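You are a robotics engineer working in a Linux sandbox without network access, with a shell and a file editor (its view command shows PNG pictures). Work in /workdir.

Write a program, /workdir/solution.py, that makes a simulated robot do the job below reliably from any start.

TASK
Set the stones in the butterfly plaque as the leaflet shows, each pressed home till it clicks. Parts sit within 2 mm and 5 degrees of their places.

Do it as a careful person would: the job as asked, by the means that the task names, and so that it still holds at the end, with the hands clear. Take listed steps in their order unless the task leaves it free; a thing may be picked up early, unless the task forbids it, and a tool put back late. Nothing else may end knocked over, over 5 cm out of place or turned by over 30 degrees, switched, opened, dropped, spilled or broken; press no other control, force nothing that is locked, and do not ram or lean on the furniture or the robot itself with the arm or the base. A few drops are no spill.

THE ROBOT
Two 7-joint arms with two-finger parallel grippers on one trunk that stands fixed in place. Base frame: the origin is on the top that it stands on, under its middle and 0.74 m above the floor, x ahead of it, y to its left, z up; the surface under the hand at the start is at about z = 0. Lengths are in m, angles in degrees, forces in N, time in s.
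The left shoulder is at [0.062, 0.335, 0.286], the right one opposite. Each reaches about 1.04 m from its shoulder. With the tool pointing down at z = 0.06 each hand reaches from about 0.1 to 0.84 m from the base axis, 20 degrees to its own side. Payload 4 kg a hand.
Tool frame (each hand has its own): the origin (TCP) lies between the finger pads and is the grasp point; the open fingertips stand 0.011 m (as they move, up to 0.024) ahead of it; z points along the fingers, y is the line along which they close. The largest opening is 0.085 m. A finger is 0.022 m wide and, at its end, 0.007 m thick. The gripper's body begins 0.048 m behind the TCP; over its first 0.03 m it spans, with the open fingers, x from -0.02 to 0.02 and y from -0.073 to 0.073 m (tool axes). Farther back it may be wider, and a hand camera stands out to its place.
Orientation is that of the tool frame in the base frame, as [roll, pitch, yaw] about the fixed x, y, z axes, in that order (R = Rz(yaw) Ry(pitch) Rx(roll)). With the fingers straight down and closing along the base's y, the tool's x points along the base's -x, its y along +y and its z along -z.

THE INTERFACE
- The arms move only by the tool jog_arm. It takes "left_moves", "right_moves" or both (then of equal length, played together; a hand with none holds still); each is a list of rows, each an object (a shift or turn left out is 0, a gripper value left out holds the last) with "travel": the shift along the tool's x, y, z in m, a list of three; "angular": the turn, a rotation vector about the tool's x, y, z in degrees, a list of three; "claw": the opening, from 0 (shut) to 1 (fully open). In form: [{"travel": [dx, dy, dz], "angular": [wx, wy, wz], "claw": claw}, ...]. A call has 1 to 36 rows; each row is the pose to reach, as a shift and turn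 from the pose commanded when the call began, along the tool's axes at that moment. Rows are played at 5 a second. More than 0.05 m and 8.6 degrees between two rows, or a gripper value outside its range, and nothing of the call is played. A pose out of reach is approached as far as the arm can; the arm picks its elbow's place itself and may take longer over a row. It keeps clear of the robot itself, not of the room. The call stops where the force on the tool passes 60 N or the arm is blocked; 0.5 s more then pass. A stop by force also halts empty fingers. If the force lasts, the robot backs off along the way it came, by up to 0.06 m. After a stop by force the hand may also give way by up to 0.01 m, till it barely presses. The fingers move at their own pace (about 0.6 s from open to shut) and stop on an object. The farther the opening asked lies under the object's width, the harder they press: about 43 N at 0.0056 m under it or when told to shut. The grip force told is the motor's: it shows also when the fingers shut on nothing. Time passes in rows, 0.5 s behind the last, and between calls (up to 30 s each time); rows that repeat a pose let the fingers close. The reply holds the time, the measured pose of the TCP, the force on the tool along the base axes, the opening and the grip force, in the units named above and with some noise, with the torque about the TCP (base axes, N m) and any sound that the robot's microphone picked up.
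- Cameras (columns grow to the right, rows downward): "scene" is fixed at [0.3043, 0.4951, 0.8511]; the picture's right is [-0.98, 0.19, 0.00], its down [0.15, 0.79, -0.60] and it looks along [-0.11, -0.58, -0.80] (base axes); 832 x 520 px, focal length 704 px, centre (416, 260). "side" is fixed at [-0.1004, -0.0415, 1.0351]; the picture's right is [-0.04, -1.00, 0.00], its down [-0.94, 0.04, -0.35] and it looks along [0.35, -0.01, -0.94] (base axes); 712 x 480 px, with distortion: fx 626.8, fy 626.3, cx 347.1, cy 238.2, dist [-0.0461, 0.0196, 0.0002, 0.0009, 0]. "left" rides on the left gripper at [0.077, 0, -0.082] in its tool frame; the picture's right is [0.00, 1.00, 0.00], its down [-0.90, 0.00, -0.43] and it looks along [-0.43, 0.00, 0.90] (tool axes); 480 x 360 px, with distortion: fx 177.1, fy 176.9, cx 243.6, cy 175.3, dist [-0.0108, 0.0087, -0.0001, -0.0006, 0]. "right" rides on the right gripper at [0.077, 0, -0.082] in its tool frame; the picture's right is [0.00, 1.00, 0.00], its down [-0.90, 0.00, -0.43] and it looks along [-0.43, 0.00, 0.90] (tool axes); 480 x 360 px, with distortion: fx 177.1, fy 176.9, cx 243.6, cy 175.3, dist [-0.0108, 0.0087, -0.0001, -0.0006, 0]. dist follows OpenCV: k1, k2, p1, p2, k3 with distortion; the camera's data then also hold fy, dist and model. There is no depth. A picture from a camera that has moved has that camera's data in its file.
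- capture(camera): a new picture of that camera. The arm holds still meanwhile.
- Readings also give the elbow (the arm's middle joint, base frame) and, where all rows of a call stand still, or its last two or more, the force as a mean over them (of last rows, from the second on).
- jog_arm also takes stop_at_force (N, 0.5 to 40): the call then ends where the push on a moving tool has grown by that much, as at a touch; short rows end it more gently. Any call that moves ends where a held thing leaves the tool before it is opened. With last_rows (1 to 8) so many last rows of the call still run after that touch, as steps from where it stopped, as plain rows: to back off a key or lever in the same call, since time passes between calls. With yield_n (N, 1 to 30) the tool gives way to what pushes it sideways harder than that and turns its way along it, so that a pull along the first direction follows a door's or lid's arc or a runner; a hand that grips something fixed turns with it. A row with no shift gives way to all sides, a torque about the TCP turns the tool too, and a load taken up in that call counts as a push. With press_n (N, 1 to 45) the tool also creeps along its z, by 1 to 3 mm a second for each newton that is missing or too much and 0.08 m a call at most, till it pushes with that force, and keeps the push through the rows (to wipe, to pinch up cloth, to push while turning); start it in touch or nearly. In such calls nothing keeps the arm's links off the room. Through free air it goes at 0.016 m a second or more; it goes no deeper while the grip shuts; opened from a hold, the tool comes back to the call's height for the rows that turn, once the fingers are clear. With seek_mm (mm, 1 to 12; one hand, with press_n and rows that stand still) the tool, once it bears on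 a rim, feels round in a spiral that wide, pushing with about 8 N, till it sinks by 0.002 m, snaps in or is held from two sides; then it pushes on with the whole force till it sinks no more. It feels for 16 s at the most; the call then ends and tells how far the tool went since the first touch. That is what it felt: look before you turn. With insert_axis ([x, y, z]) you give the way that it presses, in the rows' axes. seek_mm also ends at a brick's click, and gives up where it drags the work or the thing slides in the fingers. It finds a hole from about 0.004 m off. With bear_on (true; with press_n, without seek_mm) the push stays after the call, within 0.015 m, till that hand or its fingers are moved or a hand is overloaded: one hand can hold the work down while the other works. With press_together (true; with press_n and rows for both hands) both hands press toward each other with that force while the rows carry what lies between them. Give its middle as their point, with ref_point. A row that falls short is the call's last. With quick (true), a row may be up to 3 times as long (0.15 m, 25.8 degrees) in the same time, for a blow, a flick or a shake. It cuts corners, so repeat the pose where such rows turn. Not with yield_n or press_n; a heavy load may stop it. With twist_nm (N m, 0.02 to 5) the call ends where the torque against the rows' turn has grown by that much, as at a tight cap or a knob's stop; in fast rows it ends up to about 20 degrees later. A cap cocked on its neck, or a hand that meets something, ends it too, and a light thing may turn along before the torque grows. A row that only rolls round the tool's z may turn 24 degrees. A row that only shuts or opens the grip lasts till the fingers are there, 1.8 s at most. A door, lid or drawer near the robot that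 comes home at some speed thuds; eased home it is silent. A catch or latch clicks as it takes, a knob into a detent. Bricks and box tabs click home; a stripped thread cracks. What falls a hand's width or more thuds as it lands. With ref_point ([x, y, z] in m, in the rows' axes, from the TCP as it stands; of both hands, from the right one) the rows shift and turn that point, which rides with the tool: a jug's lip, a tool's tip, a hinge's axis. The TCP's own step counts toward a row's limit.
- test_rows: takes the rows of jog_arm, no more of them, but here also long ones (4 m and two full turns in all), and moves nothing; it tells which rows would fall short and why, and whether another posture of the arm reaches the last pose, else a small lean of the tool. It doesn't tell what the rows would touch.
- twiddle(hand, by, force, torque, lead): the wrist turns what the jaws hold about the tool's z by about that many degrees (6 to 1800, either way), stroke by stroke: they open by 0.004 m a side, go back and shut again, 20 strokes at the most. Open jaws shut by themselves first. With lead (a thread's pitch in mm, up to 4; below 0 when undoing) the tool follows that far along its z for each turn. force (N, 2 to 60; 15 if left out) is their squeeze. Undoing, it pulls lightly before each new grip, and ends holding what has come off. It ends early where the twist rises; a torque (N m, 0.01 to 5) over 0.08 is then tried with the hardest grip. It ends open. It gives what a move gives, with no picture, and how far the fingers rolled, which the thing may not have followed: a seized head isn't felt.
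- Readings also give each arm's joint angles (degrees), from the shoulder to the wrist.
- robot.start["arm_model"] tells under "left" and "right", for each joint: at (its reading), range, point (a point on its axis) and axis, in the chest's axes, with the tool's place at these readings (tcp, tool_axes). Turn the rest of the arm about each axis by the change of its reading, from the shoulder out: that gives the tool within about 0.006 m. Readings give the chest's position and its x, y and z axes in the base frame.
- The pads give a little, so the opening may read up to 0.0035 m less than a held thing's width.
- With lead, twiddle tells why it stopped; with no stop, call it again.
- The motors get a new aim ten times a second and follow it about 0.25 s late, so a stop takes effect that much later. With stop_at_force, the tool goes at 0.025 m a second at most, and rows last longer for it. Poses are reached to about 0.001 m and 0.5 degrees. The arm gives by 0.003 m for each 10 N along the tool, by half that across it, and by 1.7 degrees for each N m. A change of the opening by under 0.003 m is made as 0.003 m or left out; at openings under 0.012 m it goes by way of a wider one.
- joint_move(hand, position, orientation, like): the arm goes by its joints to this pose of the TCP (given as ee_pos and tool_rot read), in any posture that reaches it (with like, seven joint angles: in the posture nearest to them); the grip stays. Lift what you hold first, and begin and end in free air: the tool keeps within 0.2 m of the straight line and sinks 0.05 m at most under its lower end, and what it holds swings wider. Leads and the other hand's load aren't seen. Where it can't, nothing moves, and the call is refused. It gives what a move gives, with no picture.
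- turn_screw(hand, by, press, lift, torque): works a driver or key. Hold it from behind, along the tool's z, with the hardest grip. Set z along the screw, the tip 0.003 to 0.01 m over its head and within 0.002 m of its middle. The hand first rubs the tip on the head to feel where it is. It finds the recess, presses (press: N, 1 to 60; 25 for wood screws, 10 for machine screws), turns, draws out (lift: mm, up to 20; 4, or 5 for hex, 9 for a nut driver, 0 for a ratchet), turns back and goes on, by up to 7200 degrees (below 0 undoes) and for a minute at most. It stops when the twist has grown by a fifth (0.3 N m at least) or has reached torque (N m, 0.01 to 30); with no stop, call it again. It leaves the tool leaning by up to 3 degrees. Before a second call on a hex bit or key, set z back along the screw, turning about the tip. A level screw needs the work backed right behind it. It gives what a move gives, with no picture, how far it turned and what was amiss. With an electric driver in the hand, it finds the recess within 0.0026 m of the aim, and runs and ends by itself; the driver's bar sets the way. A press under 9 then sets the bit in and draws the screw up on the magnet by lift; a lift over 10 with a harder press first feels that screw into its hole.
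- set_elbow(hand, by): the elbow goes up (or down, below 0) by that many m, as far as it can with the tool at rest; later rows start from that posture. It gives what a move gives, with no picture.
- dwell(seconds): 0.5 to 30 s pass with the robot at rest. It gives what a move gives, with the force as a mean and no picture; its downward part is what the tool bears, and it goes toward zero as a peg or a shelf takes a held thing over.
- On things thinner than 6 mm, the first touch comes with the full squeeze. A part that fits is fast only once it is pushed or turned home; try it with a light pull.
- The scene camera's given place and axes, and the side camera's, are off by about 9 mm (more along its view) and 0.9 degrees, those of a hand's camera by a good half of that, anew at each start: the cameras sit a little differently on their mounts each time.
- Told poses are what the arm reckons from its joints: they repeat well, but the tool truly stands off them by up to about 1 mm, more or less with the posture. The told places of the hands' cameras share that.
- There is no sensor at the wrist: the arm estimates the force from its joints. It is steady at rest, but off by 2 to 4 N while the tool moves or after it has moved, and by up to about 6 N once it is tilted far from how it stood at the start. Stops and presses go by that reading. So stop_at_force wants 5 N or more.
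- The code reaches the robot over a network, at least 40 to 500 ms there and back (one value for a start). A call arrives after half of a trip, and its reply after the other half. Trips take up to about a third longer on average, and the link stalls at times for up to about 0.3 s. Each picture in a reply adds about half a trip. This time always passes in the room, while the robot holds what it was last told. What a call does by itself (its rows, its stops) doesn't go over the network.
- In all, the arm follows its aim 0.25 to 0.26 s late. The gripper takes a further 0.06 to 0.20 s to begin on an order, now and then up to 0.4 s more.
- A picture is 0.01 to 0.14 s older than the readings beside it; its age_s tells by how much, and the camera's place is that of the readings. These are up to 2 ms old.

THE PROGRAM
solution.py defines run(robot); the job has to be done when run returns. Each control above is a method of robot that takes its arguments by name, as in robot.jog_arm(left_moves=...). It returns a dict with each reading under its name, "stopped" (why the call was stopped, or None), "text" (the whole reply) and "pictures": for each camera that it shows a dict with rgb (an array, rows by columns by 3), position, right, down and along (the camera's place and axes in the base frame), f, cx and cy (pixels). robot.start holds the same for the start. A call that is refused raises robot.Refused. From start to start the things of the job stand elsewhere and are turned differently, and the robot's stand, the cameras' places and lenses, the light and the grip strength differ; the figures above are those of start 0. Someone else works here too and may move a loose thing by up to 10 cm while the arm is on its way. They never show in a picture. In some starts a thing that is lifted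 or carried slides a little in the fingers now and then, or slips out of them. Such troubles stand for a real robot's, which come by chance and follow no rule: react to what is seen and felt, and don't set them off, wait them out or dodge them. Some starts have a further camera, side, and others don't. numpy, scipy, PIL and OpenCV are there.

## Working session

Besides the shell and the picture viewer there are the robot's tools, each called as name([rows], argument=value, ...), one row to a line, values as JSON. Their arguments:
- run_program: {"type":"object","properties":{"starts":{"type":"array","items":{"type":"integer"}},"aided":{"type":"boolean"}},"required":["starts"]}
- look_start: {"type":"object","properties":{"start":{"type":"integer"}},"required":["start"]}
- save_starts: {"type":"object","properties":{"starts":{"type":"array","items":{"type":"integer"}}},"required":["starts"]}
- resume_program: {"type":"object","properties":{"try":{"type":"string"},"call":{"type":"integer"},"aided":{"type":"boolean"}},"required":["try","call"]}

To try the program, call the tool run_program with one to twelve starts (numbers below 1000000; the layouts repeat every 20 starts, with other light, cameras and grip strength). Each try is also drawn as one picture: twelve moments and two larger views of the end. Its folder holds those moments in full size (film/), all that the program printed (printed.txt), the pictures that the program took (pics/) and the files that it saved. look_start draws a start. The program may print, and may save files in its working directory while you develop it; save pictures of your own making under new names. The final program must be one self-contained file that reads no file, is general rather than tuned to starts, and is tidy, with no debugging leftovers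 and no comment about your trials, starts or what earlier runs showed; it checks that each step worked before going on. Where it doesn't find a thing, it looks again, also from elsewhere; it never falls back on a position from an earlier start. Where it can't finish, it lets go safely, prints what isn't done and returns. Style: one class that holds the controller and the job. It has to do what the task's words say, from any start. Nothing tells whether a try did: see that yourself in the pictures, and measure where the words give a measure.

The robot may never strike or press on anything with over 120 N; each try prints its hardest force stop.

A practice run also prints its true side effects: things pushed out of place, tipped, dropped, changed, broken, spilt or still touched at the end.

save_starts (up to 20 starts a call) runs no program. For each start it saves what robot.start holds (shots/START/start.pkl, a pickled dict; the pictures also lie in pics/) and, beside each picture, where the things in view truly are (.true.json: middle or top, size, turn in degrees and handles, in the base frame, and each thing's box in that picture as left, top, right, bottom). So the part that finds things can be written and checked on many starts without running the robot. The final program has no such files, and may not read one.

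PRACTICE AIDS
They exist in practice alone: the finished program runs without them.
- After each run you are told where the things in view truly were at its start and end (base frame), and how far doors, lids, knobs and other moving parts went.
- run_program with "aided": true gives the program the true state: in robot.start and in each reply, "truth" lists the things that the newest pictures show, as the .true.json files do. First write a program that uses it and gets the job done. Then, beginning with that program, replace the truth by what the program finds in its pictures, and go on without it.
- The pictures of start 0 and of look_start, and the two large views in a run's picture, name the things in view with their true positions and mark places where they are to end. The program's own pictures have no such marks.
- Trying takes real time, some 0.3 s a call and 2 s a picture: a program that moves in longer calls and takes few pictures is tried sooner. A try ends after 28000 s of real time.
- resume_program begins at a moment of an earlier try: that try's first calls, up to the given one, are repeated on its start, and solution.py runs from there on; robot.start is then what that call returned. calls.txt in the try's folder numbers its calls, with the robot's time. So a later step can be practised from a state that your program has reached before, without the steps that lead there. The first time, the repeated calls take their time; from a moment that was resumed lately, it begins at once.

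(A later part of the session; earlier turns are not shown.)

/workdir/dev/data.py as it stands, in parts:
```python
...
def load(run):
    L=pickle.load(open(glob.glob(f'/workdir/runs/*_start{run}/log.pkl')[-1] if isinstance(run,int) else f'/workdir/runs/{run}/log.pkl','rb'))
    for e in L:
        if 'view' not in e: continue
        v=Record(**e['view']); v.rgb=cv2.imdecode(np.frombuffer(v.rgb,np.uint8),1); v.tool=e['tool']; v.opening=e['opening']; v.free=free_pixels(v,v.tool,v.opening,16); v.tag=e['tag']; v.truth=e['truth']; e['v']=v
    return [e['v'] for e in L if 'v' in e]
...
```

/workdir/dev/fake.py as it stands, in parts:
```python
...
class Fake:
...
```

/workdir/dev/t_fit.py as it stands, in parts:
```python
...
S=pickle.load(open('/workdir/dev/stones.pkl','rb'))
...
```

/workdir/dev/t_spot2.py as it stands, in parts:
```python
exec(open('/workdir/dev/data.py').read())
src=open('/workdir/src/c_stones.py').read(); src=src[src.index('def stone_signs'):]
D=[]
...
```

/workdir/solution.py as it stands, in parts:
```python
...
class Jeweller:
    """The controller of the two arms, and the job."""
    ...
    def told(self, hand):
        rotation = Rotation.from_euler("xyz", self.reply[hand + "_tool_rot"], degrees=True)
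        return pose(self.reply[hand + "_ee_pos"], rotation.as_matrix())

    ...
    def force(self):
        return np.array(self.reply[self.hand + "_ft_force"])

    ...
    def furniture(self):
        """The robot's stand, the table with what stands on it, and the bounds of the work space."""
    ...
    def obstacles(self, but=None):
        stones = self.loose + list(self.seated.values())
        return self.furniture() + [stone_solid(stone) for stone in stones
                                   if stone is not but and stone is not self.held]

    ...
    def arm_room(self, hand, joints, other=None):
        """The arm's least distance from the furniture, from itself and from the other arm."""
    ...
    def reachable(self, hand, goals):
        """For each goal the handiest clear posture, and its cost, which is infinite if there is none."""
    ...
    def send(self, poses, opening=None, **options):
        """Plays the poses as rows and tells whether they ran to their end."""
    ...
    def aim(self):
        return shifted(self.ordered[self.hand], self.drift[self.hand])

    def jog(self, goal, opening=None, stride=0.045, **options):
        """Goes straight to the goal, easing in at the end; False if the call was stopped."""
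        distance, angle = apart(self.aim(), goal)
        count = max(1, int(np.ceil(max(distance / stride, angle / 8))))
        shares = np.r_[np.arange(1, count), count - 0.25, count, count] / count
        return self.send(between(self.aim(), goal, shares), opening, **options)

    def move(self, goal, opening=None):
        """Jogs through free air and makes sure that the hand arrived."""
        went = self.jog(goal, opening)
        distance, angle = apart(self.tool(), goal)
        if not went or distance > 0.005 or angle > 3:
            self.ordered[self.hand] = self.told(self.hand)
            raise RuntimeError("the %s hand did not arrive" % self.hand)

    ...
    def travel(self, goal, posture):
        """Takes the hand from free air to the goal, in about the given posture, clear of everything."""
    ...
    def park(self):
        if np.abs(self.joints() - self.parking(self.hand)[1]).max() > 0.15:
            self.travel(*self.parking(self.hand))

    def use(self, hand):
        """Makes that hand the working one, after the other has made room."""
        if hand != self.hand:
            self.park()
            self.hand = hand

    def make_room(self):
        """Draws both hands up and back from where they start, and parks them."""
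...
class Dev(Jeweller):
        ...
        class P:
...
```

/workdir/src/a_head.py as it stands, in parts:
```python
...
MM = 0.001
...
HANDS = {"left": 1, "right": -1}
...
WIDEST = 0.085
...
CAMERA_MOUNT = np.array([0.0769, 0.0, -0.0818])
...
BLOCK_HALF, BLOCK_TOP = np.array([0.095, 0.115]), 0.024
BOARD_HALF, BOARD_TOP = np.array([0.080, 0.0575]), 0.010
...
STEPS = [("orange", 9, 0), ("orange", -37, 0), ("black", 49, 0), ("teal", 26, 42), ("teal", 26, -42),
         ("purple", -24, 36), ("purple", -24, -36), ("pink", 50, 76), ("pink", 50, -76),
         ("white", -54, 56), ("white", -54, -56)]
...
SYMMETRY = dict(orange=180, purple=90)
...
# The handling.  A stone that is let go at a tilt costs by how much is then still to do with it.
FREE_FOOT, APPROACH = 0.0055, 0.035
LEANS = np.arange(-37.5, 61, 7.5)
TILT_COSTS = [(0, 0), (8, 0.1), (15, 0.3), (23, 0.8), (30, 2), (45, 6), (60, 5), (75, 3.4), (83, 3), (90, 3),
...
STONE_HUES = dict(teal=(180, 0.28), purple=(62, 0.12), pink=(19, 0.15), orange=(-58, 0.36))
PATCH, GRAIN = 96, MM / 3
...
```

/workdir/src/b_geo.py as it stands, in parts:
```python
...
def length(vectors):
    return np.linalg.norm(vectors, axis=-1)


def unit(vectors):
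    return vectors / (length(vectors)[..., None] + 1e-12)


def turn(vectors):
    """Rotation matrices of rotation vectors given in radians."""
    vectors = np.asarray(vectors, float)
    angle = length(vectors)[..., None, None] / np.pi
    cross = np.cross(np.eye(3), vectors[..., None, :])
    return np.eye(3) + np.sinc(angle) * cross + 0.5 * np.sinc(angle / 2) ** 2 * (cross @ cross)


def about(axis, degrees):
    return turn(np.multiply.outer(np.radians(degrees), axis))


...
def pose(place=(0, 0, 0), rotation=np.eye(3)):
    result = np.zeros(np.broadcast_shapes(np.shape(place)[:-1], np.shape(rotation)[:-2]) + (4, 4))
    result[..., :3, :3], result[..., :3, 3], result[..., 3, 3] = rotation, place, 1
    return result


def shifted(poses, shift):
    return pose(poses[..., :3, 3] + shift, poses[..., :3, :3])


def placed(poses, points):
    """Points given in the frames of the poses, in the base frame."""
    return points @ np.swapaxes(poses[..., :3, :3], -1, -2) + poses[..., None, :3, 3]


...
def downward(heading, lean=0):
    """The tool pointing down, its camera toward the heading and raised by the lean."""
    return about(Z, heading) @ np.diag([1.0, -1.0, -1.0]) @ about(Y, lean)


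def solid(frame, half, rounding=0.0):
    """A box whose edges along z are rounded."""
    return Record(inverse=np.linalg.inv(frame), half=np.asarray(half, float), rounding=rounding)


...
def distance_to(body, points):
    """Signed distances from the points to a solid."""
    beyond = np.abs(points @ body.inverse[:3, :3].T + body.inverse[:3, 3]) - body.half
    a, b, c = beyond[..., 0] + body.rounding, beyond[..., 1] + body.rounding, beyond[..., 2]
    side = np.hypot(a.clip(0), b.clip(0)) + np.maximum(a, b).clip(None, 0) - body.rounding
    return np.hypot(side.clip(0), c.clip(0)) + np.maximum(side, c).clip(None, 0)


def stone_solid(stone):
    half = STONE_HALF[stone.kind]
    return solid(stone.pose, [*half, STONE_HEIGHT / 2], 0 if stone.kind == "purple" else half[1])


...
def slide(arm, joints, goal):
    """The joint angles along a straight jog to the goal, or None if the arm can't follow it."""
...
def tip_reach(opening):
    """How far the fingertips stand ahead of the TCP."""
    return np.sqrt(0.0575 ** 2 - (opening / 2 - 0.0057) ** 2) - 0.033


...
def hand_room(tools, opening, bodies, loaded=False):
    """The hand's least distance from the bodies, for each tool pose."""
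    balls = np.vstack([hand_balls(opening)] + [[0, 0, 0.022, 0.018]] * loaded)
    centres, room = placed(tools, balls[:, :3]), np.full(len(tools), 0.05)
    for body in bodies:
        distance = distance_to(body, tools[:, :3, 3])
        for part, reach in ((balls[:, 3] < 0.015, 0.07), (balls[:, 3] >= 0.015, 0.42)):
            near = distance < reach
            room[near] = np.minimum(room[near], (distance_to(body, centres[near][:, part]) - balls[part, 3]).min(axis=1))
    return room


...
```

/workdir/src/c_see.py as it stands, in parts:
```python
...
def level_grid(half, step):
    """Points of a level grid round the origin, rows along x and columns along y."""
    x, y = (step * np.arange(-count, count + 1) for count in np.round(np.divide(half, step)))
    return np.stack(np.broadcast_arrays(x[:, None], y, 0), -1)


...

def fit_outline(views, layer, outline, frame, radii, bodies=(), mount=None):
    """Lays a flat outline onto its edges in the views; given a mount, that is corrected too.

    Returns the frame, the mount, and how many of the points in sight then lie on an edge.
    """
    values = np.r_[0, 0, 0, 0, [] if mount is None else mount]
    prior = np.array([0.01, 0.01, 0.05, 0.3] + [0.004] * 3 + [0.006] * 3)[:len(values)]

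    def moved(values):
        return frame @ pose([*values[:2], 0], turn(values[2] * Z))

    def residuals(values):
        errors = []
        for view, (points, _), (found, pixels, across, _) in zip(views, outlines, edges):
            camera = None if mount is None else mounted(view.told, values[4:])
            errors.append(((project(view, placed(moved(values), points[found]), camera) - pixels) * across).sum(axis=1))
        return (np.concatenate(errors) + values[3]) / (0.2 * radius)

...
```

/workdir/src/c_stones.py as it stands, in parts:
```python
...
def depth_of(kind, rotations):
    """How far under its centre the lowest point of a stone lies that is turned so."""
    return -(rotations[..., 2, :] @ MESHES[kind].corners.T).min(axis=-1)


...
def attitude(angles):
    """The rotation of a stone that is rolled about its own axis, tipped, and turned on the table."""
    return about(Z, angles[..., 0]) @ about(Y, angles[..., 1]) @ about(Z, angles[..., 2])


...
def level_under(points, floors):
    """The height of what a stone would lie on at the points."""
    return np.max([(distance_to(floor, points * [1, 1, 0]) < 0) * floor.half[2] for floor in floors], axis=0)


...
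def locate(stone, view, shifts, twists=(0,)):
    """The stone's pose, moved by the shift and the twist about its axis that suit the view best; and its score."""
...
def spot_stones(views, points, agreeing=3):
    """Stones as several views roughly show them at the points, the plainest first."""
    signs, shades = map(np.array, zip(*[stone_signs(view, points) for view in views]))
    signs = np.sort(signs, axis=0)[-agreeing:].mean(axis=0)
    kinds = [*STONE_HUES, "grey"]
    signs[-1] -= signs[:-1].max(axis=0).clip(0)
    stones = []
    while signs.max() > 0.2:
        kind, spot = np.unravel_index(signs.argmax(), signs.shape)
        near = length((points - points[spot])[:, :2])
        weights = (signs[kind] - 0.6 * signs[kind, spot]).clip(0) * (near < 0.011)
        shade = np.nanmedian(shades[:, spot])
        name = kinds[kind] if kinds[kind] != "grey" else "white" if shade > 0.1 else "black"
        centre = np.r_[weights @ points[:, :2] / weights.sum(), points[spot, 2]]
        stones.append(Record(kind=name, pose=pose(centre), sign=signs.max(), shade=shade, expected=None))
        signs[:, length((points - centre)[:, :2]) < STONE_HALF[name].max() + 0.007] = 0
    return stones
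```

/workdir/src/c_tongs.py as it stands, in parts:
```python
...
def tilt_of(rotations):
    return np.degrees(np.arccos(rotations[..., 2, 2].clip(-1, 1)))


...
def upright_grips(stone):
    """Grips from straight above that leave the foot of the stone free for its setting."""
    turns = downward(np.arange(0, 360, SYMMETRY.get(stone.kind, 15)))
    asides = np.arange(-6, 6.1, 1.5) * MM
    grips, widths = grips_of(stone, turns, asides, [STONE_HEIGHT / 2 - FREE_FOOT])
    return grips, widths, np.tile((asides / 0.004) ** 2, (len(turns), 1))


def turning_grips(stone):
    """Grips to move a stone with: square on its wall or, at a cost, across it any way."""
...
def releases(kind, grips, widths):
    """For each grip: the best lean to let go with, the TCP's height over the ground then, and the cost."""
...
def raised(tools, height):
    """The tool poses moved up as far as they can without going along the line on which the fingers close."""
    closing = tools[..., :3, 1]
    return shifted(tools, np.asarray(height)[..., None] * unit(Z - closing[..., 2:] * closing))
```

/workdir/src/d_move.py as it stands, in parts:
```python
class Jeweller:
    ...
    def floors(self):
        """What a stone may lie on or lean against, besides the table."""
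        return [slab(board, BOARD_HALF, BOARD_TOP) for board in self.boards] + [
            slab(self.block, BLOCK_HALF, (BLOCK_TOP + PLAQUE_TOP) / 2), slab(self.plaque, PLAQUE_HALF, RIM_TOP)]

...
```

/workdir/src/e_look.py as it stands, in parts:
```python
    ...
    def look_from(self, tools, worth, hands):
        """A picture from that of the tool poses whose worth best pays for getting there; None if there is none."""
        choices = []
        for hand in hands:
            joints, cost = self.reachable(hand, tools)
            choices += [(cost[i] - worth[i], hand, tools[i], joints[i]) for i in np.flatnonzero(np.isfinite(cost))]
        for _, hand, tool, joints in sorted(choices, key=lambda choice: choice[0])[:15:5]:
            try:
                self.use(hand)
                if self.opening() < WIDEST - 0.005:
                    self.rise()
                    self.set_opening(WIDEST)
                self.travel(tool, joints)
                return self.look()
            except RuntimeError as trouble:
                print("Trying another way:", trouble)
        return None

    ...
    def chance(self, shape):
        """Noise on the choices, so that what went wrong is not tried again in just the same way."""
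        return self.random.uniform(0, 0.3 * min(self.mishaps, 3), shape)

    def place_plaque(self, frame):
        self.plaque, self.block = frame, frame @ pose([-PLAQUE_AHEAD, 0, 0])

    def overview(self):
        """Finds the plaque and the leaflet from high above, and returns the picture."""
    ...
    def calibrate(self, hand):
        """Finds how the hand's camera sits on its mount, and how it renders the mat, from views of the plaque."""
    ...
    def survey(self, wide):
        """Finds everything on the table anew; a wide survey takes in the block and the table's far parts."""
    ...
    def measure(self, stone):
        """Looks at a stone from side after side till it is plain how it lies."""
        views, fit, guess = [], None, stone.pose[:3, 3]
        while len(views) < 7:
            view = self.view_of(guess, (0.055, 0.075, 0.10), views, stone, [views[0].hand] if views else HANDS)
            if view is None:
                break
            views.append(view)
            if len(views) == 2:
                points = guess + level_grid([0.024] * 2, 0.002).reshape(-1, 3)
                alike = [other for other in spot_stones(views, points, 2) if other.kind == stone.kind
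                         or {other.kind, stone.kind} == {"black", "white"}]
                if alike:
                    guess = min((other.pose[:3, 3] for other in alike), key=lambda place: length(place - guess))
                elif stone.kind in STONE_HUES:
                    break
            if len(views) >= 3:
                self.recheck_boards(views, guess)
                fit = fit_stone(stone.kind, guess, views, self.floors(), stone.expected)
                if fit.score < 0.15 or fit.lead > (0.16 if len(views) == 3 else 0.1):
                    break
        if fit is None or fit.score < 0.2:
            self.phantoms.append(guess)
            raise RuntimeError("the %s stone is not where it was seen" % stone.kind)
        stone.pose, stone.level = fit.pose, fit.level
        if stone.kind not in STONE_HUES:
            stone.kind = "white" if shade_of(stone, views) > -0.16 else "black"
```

```bash
cd /workdir && cat > src/f_hold.py <<'E'

    # ------------------------------------------------------------ picking up and putting down

    def can_descend(self, hand, joints, tool, opening, bodies):
        """Whether the hand can go straight down to the pose from the posture above it."""
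        path = slide(self.arms[hand], joints, tool)
        return (path is not None and self.arm_room(hand, path).min() > 0.008
                and hand_room(raised(tool, np.linspace(0, APPROACH, 10)), opening, bodies).min() > 0.0014)

    def ways_to_pick(self, stone, grips, widths, costs):
        """Yields the clear ways of taking the stone with one of the grips, the cheapest first."""
        bodies, tools, gaps = self.obstacles(but=stone), stone.pose @ grips, (0.008, 0.005)
        costs = np.stack([costs, costs + 0.5], -1) + self.chance((len(grips), 1, 1))
        for width, (i, gap) in product(np.unique(widths.round(3)), enumerate(gaps)):
            part = (widths.round(3) == width)[:, None] & np.isfinite(costs[..., i])
            closing = pose((tip_reach(width) - tip_reach(width + gap)) * Z)
            room = hand_room(tools[part] @ closing, width + gap, bodies)
            costs[part, i] += np.where(room > 0.0015, ((0.004 - room).clip(0) / 0.003) ** 2, np.inf)
        turns = np.flatnonzero(np.isfinite(costs.min(axis=(1, 2))))
        offsets, choices = np.divmod(costs.reshape(len(grips), -1)[turns].argmin(axis=1), len(gaps))
        above = raised(tools[turns, offsets], APPROACH)
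        cost = costs[turns, offsets, choices] + np.where(hand_room(above, PEEK, bodies) > 0.004, 0, np.inf)
        ways = []
        for hand in HANDS:
            joints, effort = self.reachable(hand, above)
            ways += [Record(hand=hand, joints=joints[i], grip=grips[turns[i], offsets[i]], width=widths[turns[i]],
                            opening=widths[turns[i]] + gaps[choices[i]], cost=cost[i] + 0.25 * effort[i])
                     for i in np.flatnonzero(np.isfinite(cost + effort))]
        for way in sorted(ways, key=lambda way: way.cost):
            if self.can_descend(way.hand, way.joints, stone.pose @ way.grip, way.opening, bodies):
                yield way

    def descend(self, goal):
        """Goes down to the goal, stopping at a touch; returns by how much the hand fell short."""
        self.jog(goal, stride=0.004, stop_at_force=8)
        return length(self.tool()[:3, 3] - goal[:3, 3])

    def is_holding(self):
        return self.held is not None and self.opening() > 0.012

    def check_hold(self):
        if abs(self.opening() - self.held.width + 0.0003) > 0.002:
            raise RuntimeError("the %s stone is not square between the fingers" % self.held.kind)

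    def pick(self, stone, way):
        """Takes the stone, after a last look from above it."""
        self.use(way.hand)
        self.set_opening(PEEK)
        self.travel(raised(stone.pose @ way.grip, APPROACH), way.joints)
        stone.pose, score = locate(stone, self.look(), level_grid([0.003] * 2, GRAIN).reshape(-1, 3))
        if score < 0.05 and self.mishaps < 4:
            raise RuntimeError("the %s stone has gone from under the hand" % stone.kind)
        self.move(raised(stone.pose @ way.grip, APPROACH - 0.008), way.opening)
        if self.descend(stone.pose @ way.grip) > 0.0025:
            raise RuntimeError("a finger met something on the way to the %s stone" % stone.kind)
        self.set_opening(0)
        if self.opening() < 0.012 or self.opening() > way.width + 0.003:
            raise RuntimeError("the fingers did not close on the %s stone" % stone.kind)
        stone.grip, stone.width, stone.taken = way.grip.copy(), way.width, self.tool()
        miss = np.linalg.inv(stone.pose @ way.grip) @ self.tool()
        stone.grip[:3, 3] += way.grip[:3, :3] @ (miss[:3, 3] * [1, 0, 1])
        self.held = stone
        self.move(raised(self.aim(), APPROACH))

    def free_spots(self, stone):
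        """Places on the mat or a board's felt with room all round, and what speaks against each."""
        spots = level_grid((0.15, 0.345), 0.015).reshape(-1, 3) + self.block[:3, 3] * [1, 1, 0]
        spots[:, 2] = level_under(spots, self.floors())
        cost = length(spots - stone.pose[:3, 3]) + 0.4 * (stone.kind == np.where(spots[:, 2] > 0, "white", "black"))

        def keep_off(distances, least, wanted):
            distance = np.min(distances + [np.ones(len(spots))], axis=0)
            return np.where(distance > least, 2 * ((wanted - distance) / (wanted - least)).clip(0) ** 2, np.inf)

        cost += keep_off([np.abs(distance_to(solid(board, [*BOARD_HALF, 1]), spots)) for board in self.boards],
                         0.018, 0.035)
        cost += keep_off([distance_to(body, spots + 0.008 * Z) for body in self.stones()], 0.022, 0.06)
        cost += keep_off([distance_to(solid(self.block, [*BLOCK_HALF, 1]), spots)], 0.03, 0.07)
        cost += keep_off([distance_to(body, spots * [1, 1, 0] + 0.075 * Z) for body in self.furniture()
                          if body.half[2] > 0.05 and body.inverse[2, 3] < 0.5], 0.05, 0.14)
        cost += self.chance(len(spots))
        best = np.argsort(cost)[:min(30, np.isfinite(cost).sum())]
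        return spots[best], cost[best]

    def put_down(self):
        """Puts the held stone on a free spot, as nearly upright as the grip allows."""
        stone = self.held
        lean, height, _ = (part[0, 0] for part in releases(stone.kind, stone.grip[None, None], [stone.width]))
        spots, cost = self.free_spots(stone)
        rotations = downward(np.arange(0, 360, 30), lean)
        lying = tilt_of(rotations[0] @ stone.grip[:3, :3].T) > 45
        shifts = rotations @ stone.grip[:3, :3].T @ stone.grip[:3, 3] * [1, 1, 0] + height * Z
        tools, opening, bodies = pose(spots[:, None] + shifts, rotations).reshape(-1, 4, 4), stone.width + 0.01, self.obstacles()
        joints, effort = self.reachable(self.hand, raised(tools, APPROACH))
        effort = np.where(hand_room(tools, opening, bodies) > 0.0014, effort, np.inf).reshape(len(spots), 12)
        cost = (cost[:, None] + 0.25 * effort + lying * 0.25 * np.roll(effort, 6, axis=1).clip(0, 6)).ravel()
        for i in np.argsort(cost)[:np.isfinite(cost).sum()]:
            if self.can_descend(self.hand, joints[i], tools[i], opening, bodies):
                break
        else:
            raise RuntimeError("no free spot for the %s stone" % stone.kind)
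        self.travel(raised(tools[i], APPROACH), joints[i])
        if self.descend(tools[i]) > 0.012:
            raise RuntimeError("something lies where the %s stone was to go" % stone.kind)
        stone.pose = self.tool() @ np.linalg.inv(stone.grip)
        stone.pose[2, 3], stone.expected = spots[i // 12, 2] + 0.009, 90 * lying
        self.let_go()

    def let_go(self):
        """Opens the fingers a little, draws the hand up out of the way, and opens them wide."""
        self.set_opening(self.opening() + 0.009)
        self.held = None
        if self.tool()[2, 3] < 0.1:
            self.move(raised(self.aim(), APPROACH))
        if hand_room(self.tool()[None], WIDEST, self.obstacles())[0] < 0.004:
            self.park()
        self.set_opening(WIDEST)

    # ------------------------------------------------------------ setting a stone

    def way_to_seat(self, hand, grip, width):
        """How best to turn the next stone in its setting, and the arm's posture above it; None if no way is clear."""
        seat = self.seat(self.done)
        turns = pose(rotation=about(Z, np.arange(0, 360, SYMMETRY.get(seat.kind, 15))))
        tools, bodies = seat.pose @ turns @ grip, self.furniture() + self.stones()
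        joints, effort = self.reachable(hand, raised(tools, APPROACH))
        outward = length((placed(tools, CAMERA_MOUNT[None])[:, 0] - self.plaque[:3, 3])[:, :2])
        cost = (0.25 * effort + 8 * outward + self.chance(len(tools))
                + ((0.006 - hand_room(tools, width + 0.009, self.stones())).clip(0) / 0.003) ** 2)
        for i in np.argsort(cost)[:np.isfinite(cost).sum()]:
            if self.can_descend(hand, joints[i], tools[i], width + 0.009, bodies):
                return turns[i], joints[i]
        return None

    def take_aim(self):
        """Finds the plaque, and the stone in the fingers, in one picture from just over the setting."""
        stone, view, tool = self.held, self.look(), self.tool()
        stone.pose = tool @ np.linalg.inv(stone.grip)
        fit = fit_outline([view], brightness, plaque_outline, self.plaque, (6, 4, 3, 2),
                          self.stones() + [stone_solid(stone)], heave=MM)
        if fit.share < 0.4 or fit.count < 25:
            raise RuntimeError("the plaque is not where it was")
        self.place_plaque(fit.frame)
        found, score = locate(stone, view, np.outer(np.arange(-0.008, 0.008, 0.00025), tool[:3, 0]))
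        if score > 0.1:
            if length(found[:3, 3] - stone.pose[:3, 3]) > 0.005:
                raise RuntimeError("the %s stone has slid in the fingers" % stone.kind)
            stone.grip = np.linalg.inv(found) @ tool

    def touch(self, home):
        """Lowers the tool toward the pose till it touches, and tells how far above the pose that is."""
        self.move(shifted(home, 0.008 * Z))
        self.send(shifted(home, np.outer(np.arange(7, -4, -1) * MM, Z)), stop_at_force=6)
        return self.tool()[2, 3] - home[2, 3]

    def press(self):
        """Pushes down harder and harder till the stone clicks, then eases off; tells whether it did click."""
        rest, clicked = self.force()[2], "snap" in self.reply["text"]
        for _ in range(9):
            if clicked or self.force()[2] - rest > 46:
                break
            went = self.send(shifted(self.aim(), -0.0025 * Z)[None])
            clicked = "snap" in self.reply["text"]
            if not went:
                break
        self.jog(shifted(self.tool(), -0.0012 * Z))
        return clicked or "snap" in self.reply["text"]

    def insert(self, turn_in_seat, joints):
        """Feels the held stone into its setting and presses it home; tells whether it clicked."""
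        def home():
            return self.seat(self.done).pose @ turn_in_seat @ self.held.grip

        self.travel(raised(home(), APPROACH), joints)
        self.move(raised(home(), 0.013))
        self.check_hold()
        self.take_aim()
        heights = []
        for nudge in NUDGES:
            heights.append(self.touch(home() @ pose([nudge[0] * MM, nudge[1] * MM, 0])))
            self.check_hold()
            if heights[-1] < max(0.003, max(heights) - 0.002) and self.press():
                return True
            self.move(shifted(self.tool(), 0.007 * Z))
        self.move(raised(home(), APPROACH))
        return False
E
cat > src/g_job.py <<'E'

    # ------------------------------------------------------------ the job

    def turn_over(self, stone):
        """Moves a stone to a free spot and turns it toward upright; tells whether it could be taken."""
        grips, widths, costs = turning_grips(stone)
        way = next(self.ways_to_pick(stone, grips, widths, costs + releases(stone.kind, grips, widths)[2]), None)
        if way is not None:
            self.pick(stone, way)
            self.put_down()
        return way is not None

    def set_stone(self, stone):
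        """Sets an upright stone as the next step asks; tells whether there was a way to try it."""
        for way in self.ways_to_pick(stone, *upright_grips(stone)):
            if self.way_to_seat(way.hand, way.grip, way.width) is not None:
                break
        else:
            return False
        self.pick(stone, way)
        if self.insert(*self.way_to_seat(way.hand, way.grip, way.width)):
            self.loose.remove(stone)
            self.done, self.mishaps = self.done + 1, 0
            self.let_go()
        else:
            self.mishaps += 1
            self.put_down()
            stone.expected = 180
        return True

    def advance(self):
        """Does one thing toward the next step: sets its stone, turns it over, or clears the way to it."""
        kind = STEPS[self.done][0]
        stones = [stone for stone in self.loose if stone.kind == kind]
        if kind not in STONE_HUES and not stones:
            stones = [stone for stone in self.loose if stone.kind not in STONE_HUES and not stone.measured]
        if not stones:
            raise RuntimeError("no %s stone is in sight" % kind)
        stone = stones[self.mishaps // 2 % len(stones)]
        self.measure(stone)
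        if stone.kind != kind or tilt_of(stone.pose) < 10 and self.set_stone(stone) or self.turn_over(stone):
            return
        for other in self.loose:
            if other is not stone and length(other.pose[:3, 3] - stone.pose[:3, 3]) < 0.05:
                self.measure(other)
                if self.turn_over(other):
                    return
        raise RuntimeError("the fingers can't get at the %s stone" % kind)

    def recover(self):
        """After a mishap: frees the hand, putting down what it still holds."""
        self.ordered[self.hand] = self.told(self.hand)
        if self.is_holding():
            if self.tool()[2, 3] < 0.1:
                self.move(raised(self.tool(), 0.025))
            self.put_down()
        elif self.opening() < WIDEST - 0.005:
            self.let_go()

    def prepare(self):
        """Clears the view, finds the plaque and calibrates the hand cameras on it."""
        if self.block is None:
            self.make_room()
            self.overview()
        self.overview()
        for hand in sorted(HANDS, key=lambda hand: hand != self.hand):
            if not self.mount[hand].any():
                self.calibrate(hand)

    def work(self):
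        """Takes the steps in their order, starting afresh with a look round after every mishap."""
        surveyed, tries, step = False, 0, 0
        while self.done < len(STEPS) and tries < 16:
            try:
                self.recover()
                if not all(mount.any() for mount in self.mount.values()):
                    self.prepare()
                if not surveyed:
                    self.survey(wide=self.mishaps > 0)
                    surveyed = True
                self.advance()
            except (RuntimeError, self.robot.Refused) as trouble:
                print("Step %d: %s" % (self.done + 1, trouble))
                surveyed, self.mishaps = False, self.mishaps + 1
            tries, step = (tries + 1) * (step == self.done), self.done
        self.finish()

    def finish(self):
        """Leaves the hands empty and clear, and tells what isn't done."""
        for action in (self.recover, self.park):
            try:
                action()
            except (RuntimeError, self.robot.Refused) as trouble:
                print("While clearing the hands:", trouble)
        left = [kind for kind, _, _ in STEPS[self.done:]]
        print("Not set: " + ", ".join(left) if left else "All the stones are set.")
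E
cat > src/z_run.py <<'E'


def run(robot):
    Jeweller(robot).work()
E
python3 - <<'E'
def edit(p,rep):
    s=open(p).read()
    for a,b in rep:
        assert a in s,(p,a); s=s.replace(a,b)
    open(p,'w').write(s)
edit('/workdir/src/a_head.py',[("FREE_FOOT, APPROACH = 0.0055, 0.035\n","""FREE_FOOT, APPROACH, PEEK = 0.0055, 0.035, 0.05
NUDGES = [(0, 0), (1.8, 0), (-1.8, 0), (0, 1.8), (0, -1.8), (3.4, 0), (-3.4, 0), (1.8, 1.8), (-1.8, -1.8),
          (1.8, -1.8), (-1.8, 1.8)]
""")])
edit('/workdir/src/b_geo.py',[("< 0.015, 0.07)","< 0.015, 0.085)")])
edit('/workdir/src/c_stones.py',[("shade=shade, expected=None))","shade=shade, expected=None, measured=False))")])
edit('/workdir/src/e_look.py',[("""                if self.opening() < WIDEST - 0.005:
                    self.rise()
                    self.set_opening(WIDEST)
""",""),("stone.pose, stone.level = fit.pose, fit.level","stone.pose, stone.measured = fit.pose, True")])
edit('/workdir/src/c_see.py',[
("bodies=(), mount=None):","bodies=(), mount=None, heave=1e-6):"),
("""    Returns the frame, the mount, and how many of the points in sight then lie on an edge.
""","""    The outline may seem higher or lower by about the heave.  Returns the frame,
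    the mount, and how many of the points in sight then lie on an edge.
"""),
("values = np.r_[0, 0, 0, 0, [] if","values = np.r_[0, 0, 0, 0, 0, [] if"),
("[0.01, 0.01, 0.05, 0.3] +","[0.01, 0.01, heave, 0.05, 0.3] +"),
("return frame @ pose([*values[:2], 0], turn(values[2] * Z))","return shifted(frame, -frame[2, 3] * Z) @ pose(values[:3], turn(values[3] * Z))"),
("values[4:]","values[5:]"),("+ values[3]) /","+ values[4]) /")])
E
cat > dev/t_plan.py <<'E'
"""planner check on the fake robot with the stone poses fitted from the dataset"""
import sys,pickle,time; sys.path.insert(0,'/workdir'); sys.path.insert(0,'/workdir/dev')
import numpy as np, solution as S
from solution import *
from fake import Fake
np.set_printoptions(suppress=True,linewidth=170,precision=1)
import os; os.chdir('/workdir')
FP=pickle.load(open('/workdir/dev/fitposes.pkl','rb'))
class D(Jeweller):
    def measure(s,st): st.measured=True
    def take_aim(s): pass
    def touch(s,h): s.move(shifted(h,.0014*Z)); return .0014
    def press(s): return True
    def look(s): return None
    def set_opening(s,w):
        if w==0: w=s.w
        super().set_opening(w)
    def pick(s,st,way):
        s.w=way.width-.0003; T=st.pose@way.grip; c=np.linalg.inv(way.grip)[:3,3]
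        print('  %s tilt %.0f %s lean %.0f slope %.0f alpha %.0f w %.1f gap %.0f u %.1f v %.1f cost %.2f'%(st.kind,tilt_of(st.pose),way.hand[0],np.degrees(np.arcsin(T[2,0])),np.degrees(np.arcsin(T[2,1])),np.degrees(np.arctan2(way.grip[2,0],-way.grip[2,2])),way.width*1e3,(way.opening-way.width)*1e3,-c[0]*1e3,(tip_reach(way.width)-c[2])*1e3,way.cost),'[%.1fs]'%(time.time()-s.t0),end=''); super().pick(st,way)
    def let_go(s):
        st=s.held; T=s.tool()
        if st in s.loose:
            t=tilt_of(st.pose); P=T@np.linalg.inv(st.grip); lv=st.pose[2,3]-.009
            print(' -> lean %.0f tilt %.0f drop %.1f at'%(np.degrees(np.arcsin(T[2,0])),t,1e3*(P[2,3]-depth_of(st.kind,P[:3,:3])-lv)),(st.pose[:3,3]-s.block[:3,3])*1e3)
            z=st.pose[:3,2]; tgt=Z if t<45 else unit(z*[1,1,0]) if t<120 else -Z; ax=np.cross(z,tgt); R=turn(unit(ax)*np.arccos(np.clip(z@tgt,-1,1)))@st.pose[:3,:3]
            if st.kind not in SYMMETRY: z=R[:,2]; R=attitude(np.degrees([np.arctan2(z[1],z[0]),np.arccos(z[2].clip(-1,1)),0]))
            st.pose=pose([*st.pose[:2,3],lv+depth_of(st.kind,R)],R)
        else: print(' -> set, heading %.0f'%np.degrees(np.arctan2(T[1,0],T[0,0])))
        super().let_go()
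    def advance(s): s.t0=time.time(); super().advance()
S.locate=lambda st,v,sh:(st.pose,1)
for n in map(int,sys.argv[1:]):
    f=Fake(n); d=D(f); print('==',n); d.make_room()
    for t in f.T:
        c=np.array(t['centre']); nm=t['name']
        if nm=='setting block': d.place_plaque(pose([c[0]+.001,c[1],0],about(Z,t['yaw']+90)))
        if nm=='stone board': d.boards.append(pose([c[0],c[1],0],about(Z,t['yaw']+90)))
        if nm.endswith('leaflet'): d.leaflet=pose([c[0],c[1],0],about(Z,t['yaw']+90))@pose([-.097,0,0])
    d.loose=[Record(kind=k,pose=p,measured=False,expected=None,id=i) for i,(k,p) in enumerate(FP[n])]
    for s_ in d.loose: s_.__class__
    for _ in range(40):
        if d.done==11 or len(d.loose)==0: break
        try: d.advance()
        except RuntimeError as e: print('ERR',e); break
    print(f.t)
E
cat > /tmp/t3.py <<'E'
exec(open('/workdir/dev/t_fit.py').read().split("if __name__")[0])
F=pickle.load(open('/tmp/F.pkl','rb')); FP={}
for f,(r,t,g,B) in zip(F,S):
    p=f.pose.copy(); p[:3,3]=t['centre']
    if abs(f.tilt-t['tilt'])>90: p[:3,:3]=attitude(np.array([0,t['tilt'],0]))
    FP.setdefault(r-20,[]).append((f.kind,p))
pickle.dump(FP,open('/workdir/dev/fitposes.pkl','wb'))
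E
export OMP_NUM_THREADS=1 OPENBLAS_NUM_THREADS=1; python3 /tmp/t3.py; ./build.sh && time python3 dev/t_plan.py 0
```

```text
== 0
  orange tilt 0 r lean 15 slope 0 alpha 15 w 26.0 gap 8 u 8.0 v 3.0 cost 1.56 [1.0s] -> lean 15 tilt 0 drop 0.5 at [-45. 225.  19.]
  orange tilt 0 r lean -0 slope 0 alpha 0 w 18.0 gap 8 u 0.0 v 2.5 cost 0.09 [0.0s] -> set, heading -180
  orange tilt 35 r lean -11 slope -10 alpha 23 w 18.0 gap 8 u -2.0 v 4.5 cost 0.80 [0.7s] -> lean 15 tilt 8 drop 0.5 at [  75. -195.    9.]
  orange tilt 0 l lean 0 slope 0 alpha 0 w 18.0 gap 8 u 0.0 v 2.5 cost 0.36 [0.0s] -> set, heading -0
  black tilt 180 l lean -30 slope -0 alpha 150 w 16.0 gap 8 u 2.0 v -1.5 cost 4.55 [4.2s] -> lean 60 tilt 90 drop 0.6 at [  75. -210.    9.]
  black tilt 90 l lean -7 slope 0 alpha 82 w 16.0 gap 8 u 2.0 v 3.0 cost 1.59 [0.8s] -> lean 60 tilt 23 drop 1.1 at [  90. -240.    9.]
  black tilt 0 l lean -0 slope -0 alpha 0 w 16.0 gap 8 u -0.0 v 2.5 cost 0.14 [0.0s] -> set, heading 180
  teal tilt 0 r lean 0 slope 0 alpha 0 w 26.0 gap 8 u 0.0 v 2.5 cost 0.36 [0.0s] -> set, heading -120
  teal tilt 0 l lean -7 slope 0 alpha -7 w 26.0 gap 8 u -0.0 v 7.5 cost 0.58 [3.0s] -> lean -0 tilt 7 drop 0.5 at [  15. -210.    9.]
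  teal tilt 0 l lean 0 slope 0 alpha 0 w 26.0 gap 8 u 0.0 v 2.5 cost 0.01 [0.0s] -> set, heading 105
  purple tilt 0 l lean 0 slope 0 alpha 0 w 18.0 gap 8 u -0.0 v 2.5 cost 0.18 [0.0s] -> set, heading -90
  purple tilt 90 l lean -30 slope -0 alpha -120 w 18.0 gap 8 u -4.0 v 3.0 cost 3.71 [0.5s] -> lean -30 tilt 90 drop 0.5 at [  15. -225.    9.]
  purple tilt 90 l lean -8 slope -0 alpha 82 w 18.0 gap 8 u 2.0 v 3.0 cost 1.52 [0.5s] -> lean 60 tilt 23 drop 0.7 at [  90. -240.    9.]
  purple tilt 0 l lean -0 slope -0 alpha 0 w 18.0 gap 8 u -0.0 v 2.5 cost 0.14 [0.0s] -> set, heading 90
  pink tilt 0 l lean 0 slope 0 alpha 0 w 16.0 gap 8 u -0.0 v 2.5 cost 0.20 [0.1s] -> set, heading -120
  pink tilt 90 l lean 0 slope -0 alpha -90 w 16.0 gap 8 u 4.0 v 3.0 cost 3.22 [0.9s] -> lean -0 tilt 90 drop 0.5 at [  15. -195.    9.]
  pink tilt 90 l lean -8 slope 0 alpha 82 w 16.0 gap 8 u 2.0 v 3.0 cost 1.67 [0.7s] -> lean 60 tilt 22 drop 1.1 at [  90. -240.    9.]
  pink tilt 0 l lean 0 slope 0 alpha 0 w 16.0 gap 8 u -0.0 v 2.5 cost 0.14 [0.0s] -> set, heading 120
  white tilt 135 r lean 15 slope -0 alpha -120 w 16.0 gap 8 u -0.0 v 1.5 cost 3.79 [0.7s] -> lean -30 tilt 90 drop 0.5 at [-30. 195.  19.]
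  white tilt 90 r lean -7 slope 0 alpha 82 w 16.0 gap 8 u 2.0 v 3.0 cost 1.65 [0.7s] -> lean 60 tilt 22 drop 1.1 at [   0. -195.    9.]
  white tilt 0 l lean 0 slope 0 alpha 0 w 16.0 gap 8 u 0.0 v 2.5 cost 0.37 [0.0s] -> set, heading -45
  white tilt 0 l lean -7 slope 0 alpha -7 w 16.0 gap 8 u -0.0 v 3.0 cost 0.52 [2.4s] -> lean -8 tilt 0 drop 0.5 at [  15. -195.    9.]
  white tilt 0 l lean 0 slope 0 alpha 0 w 16.0 gap 8 u -0.0 v 2.5 cost 0.01 [0.0s] -> set, heading 45
739.8699133318704
real	0m34.364s
user	0m33.038s
sys	0m1.316s
```

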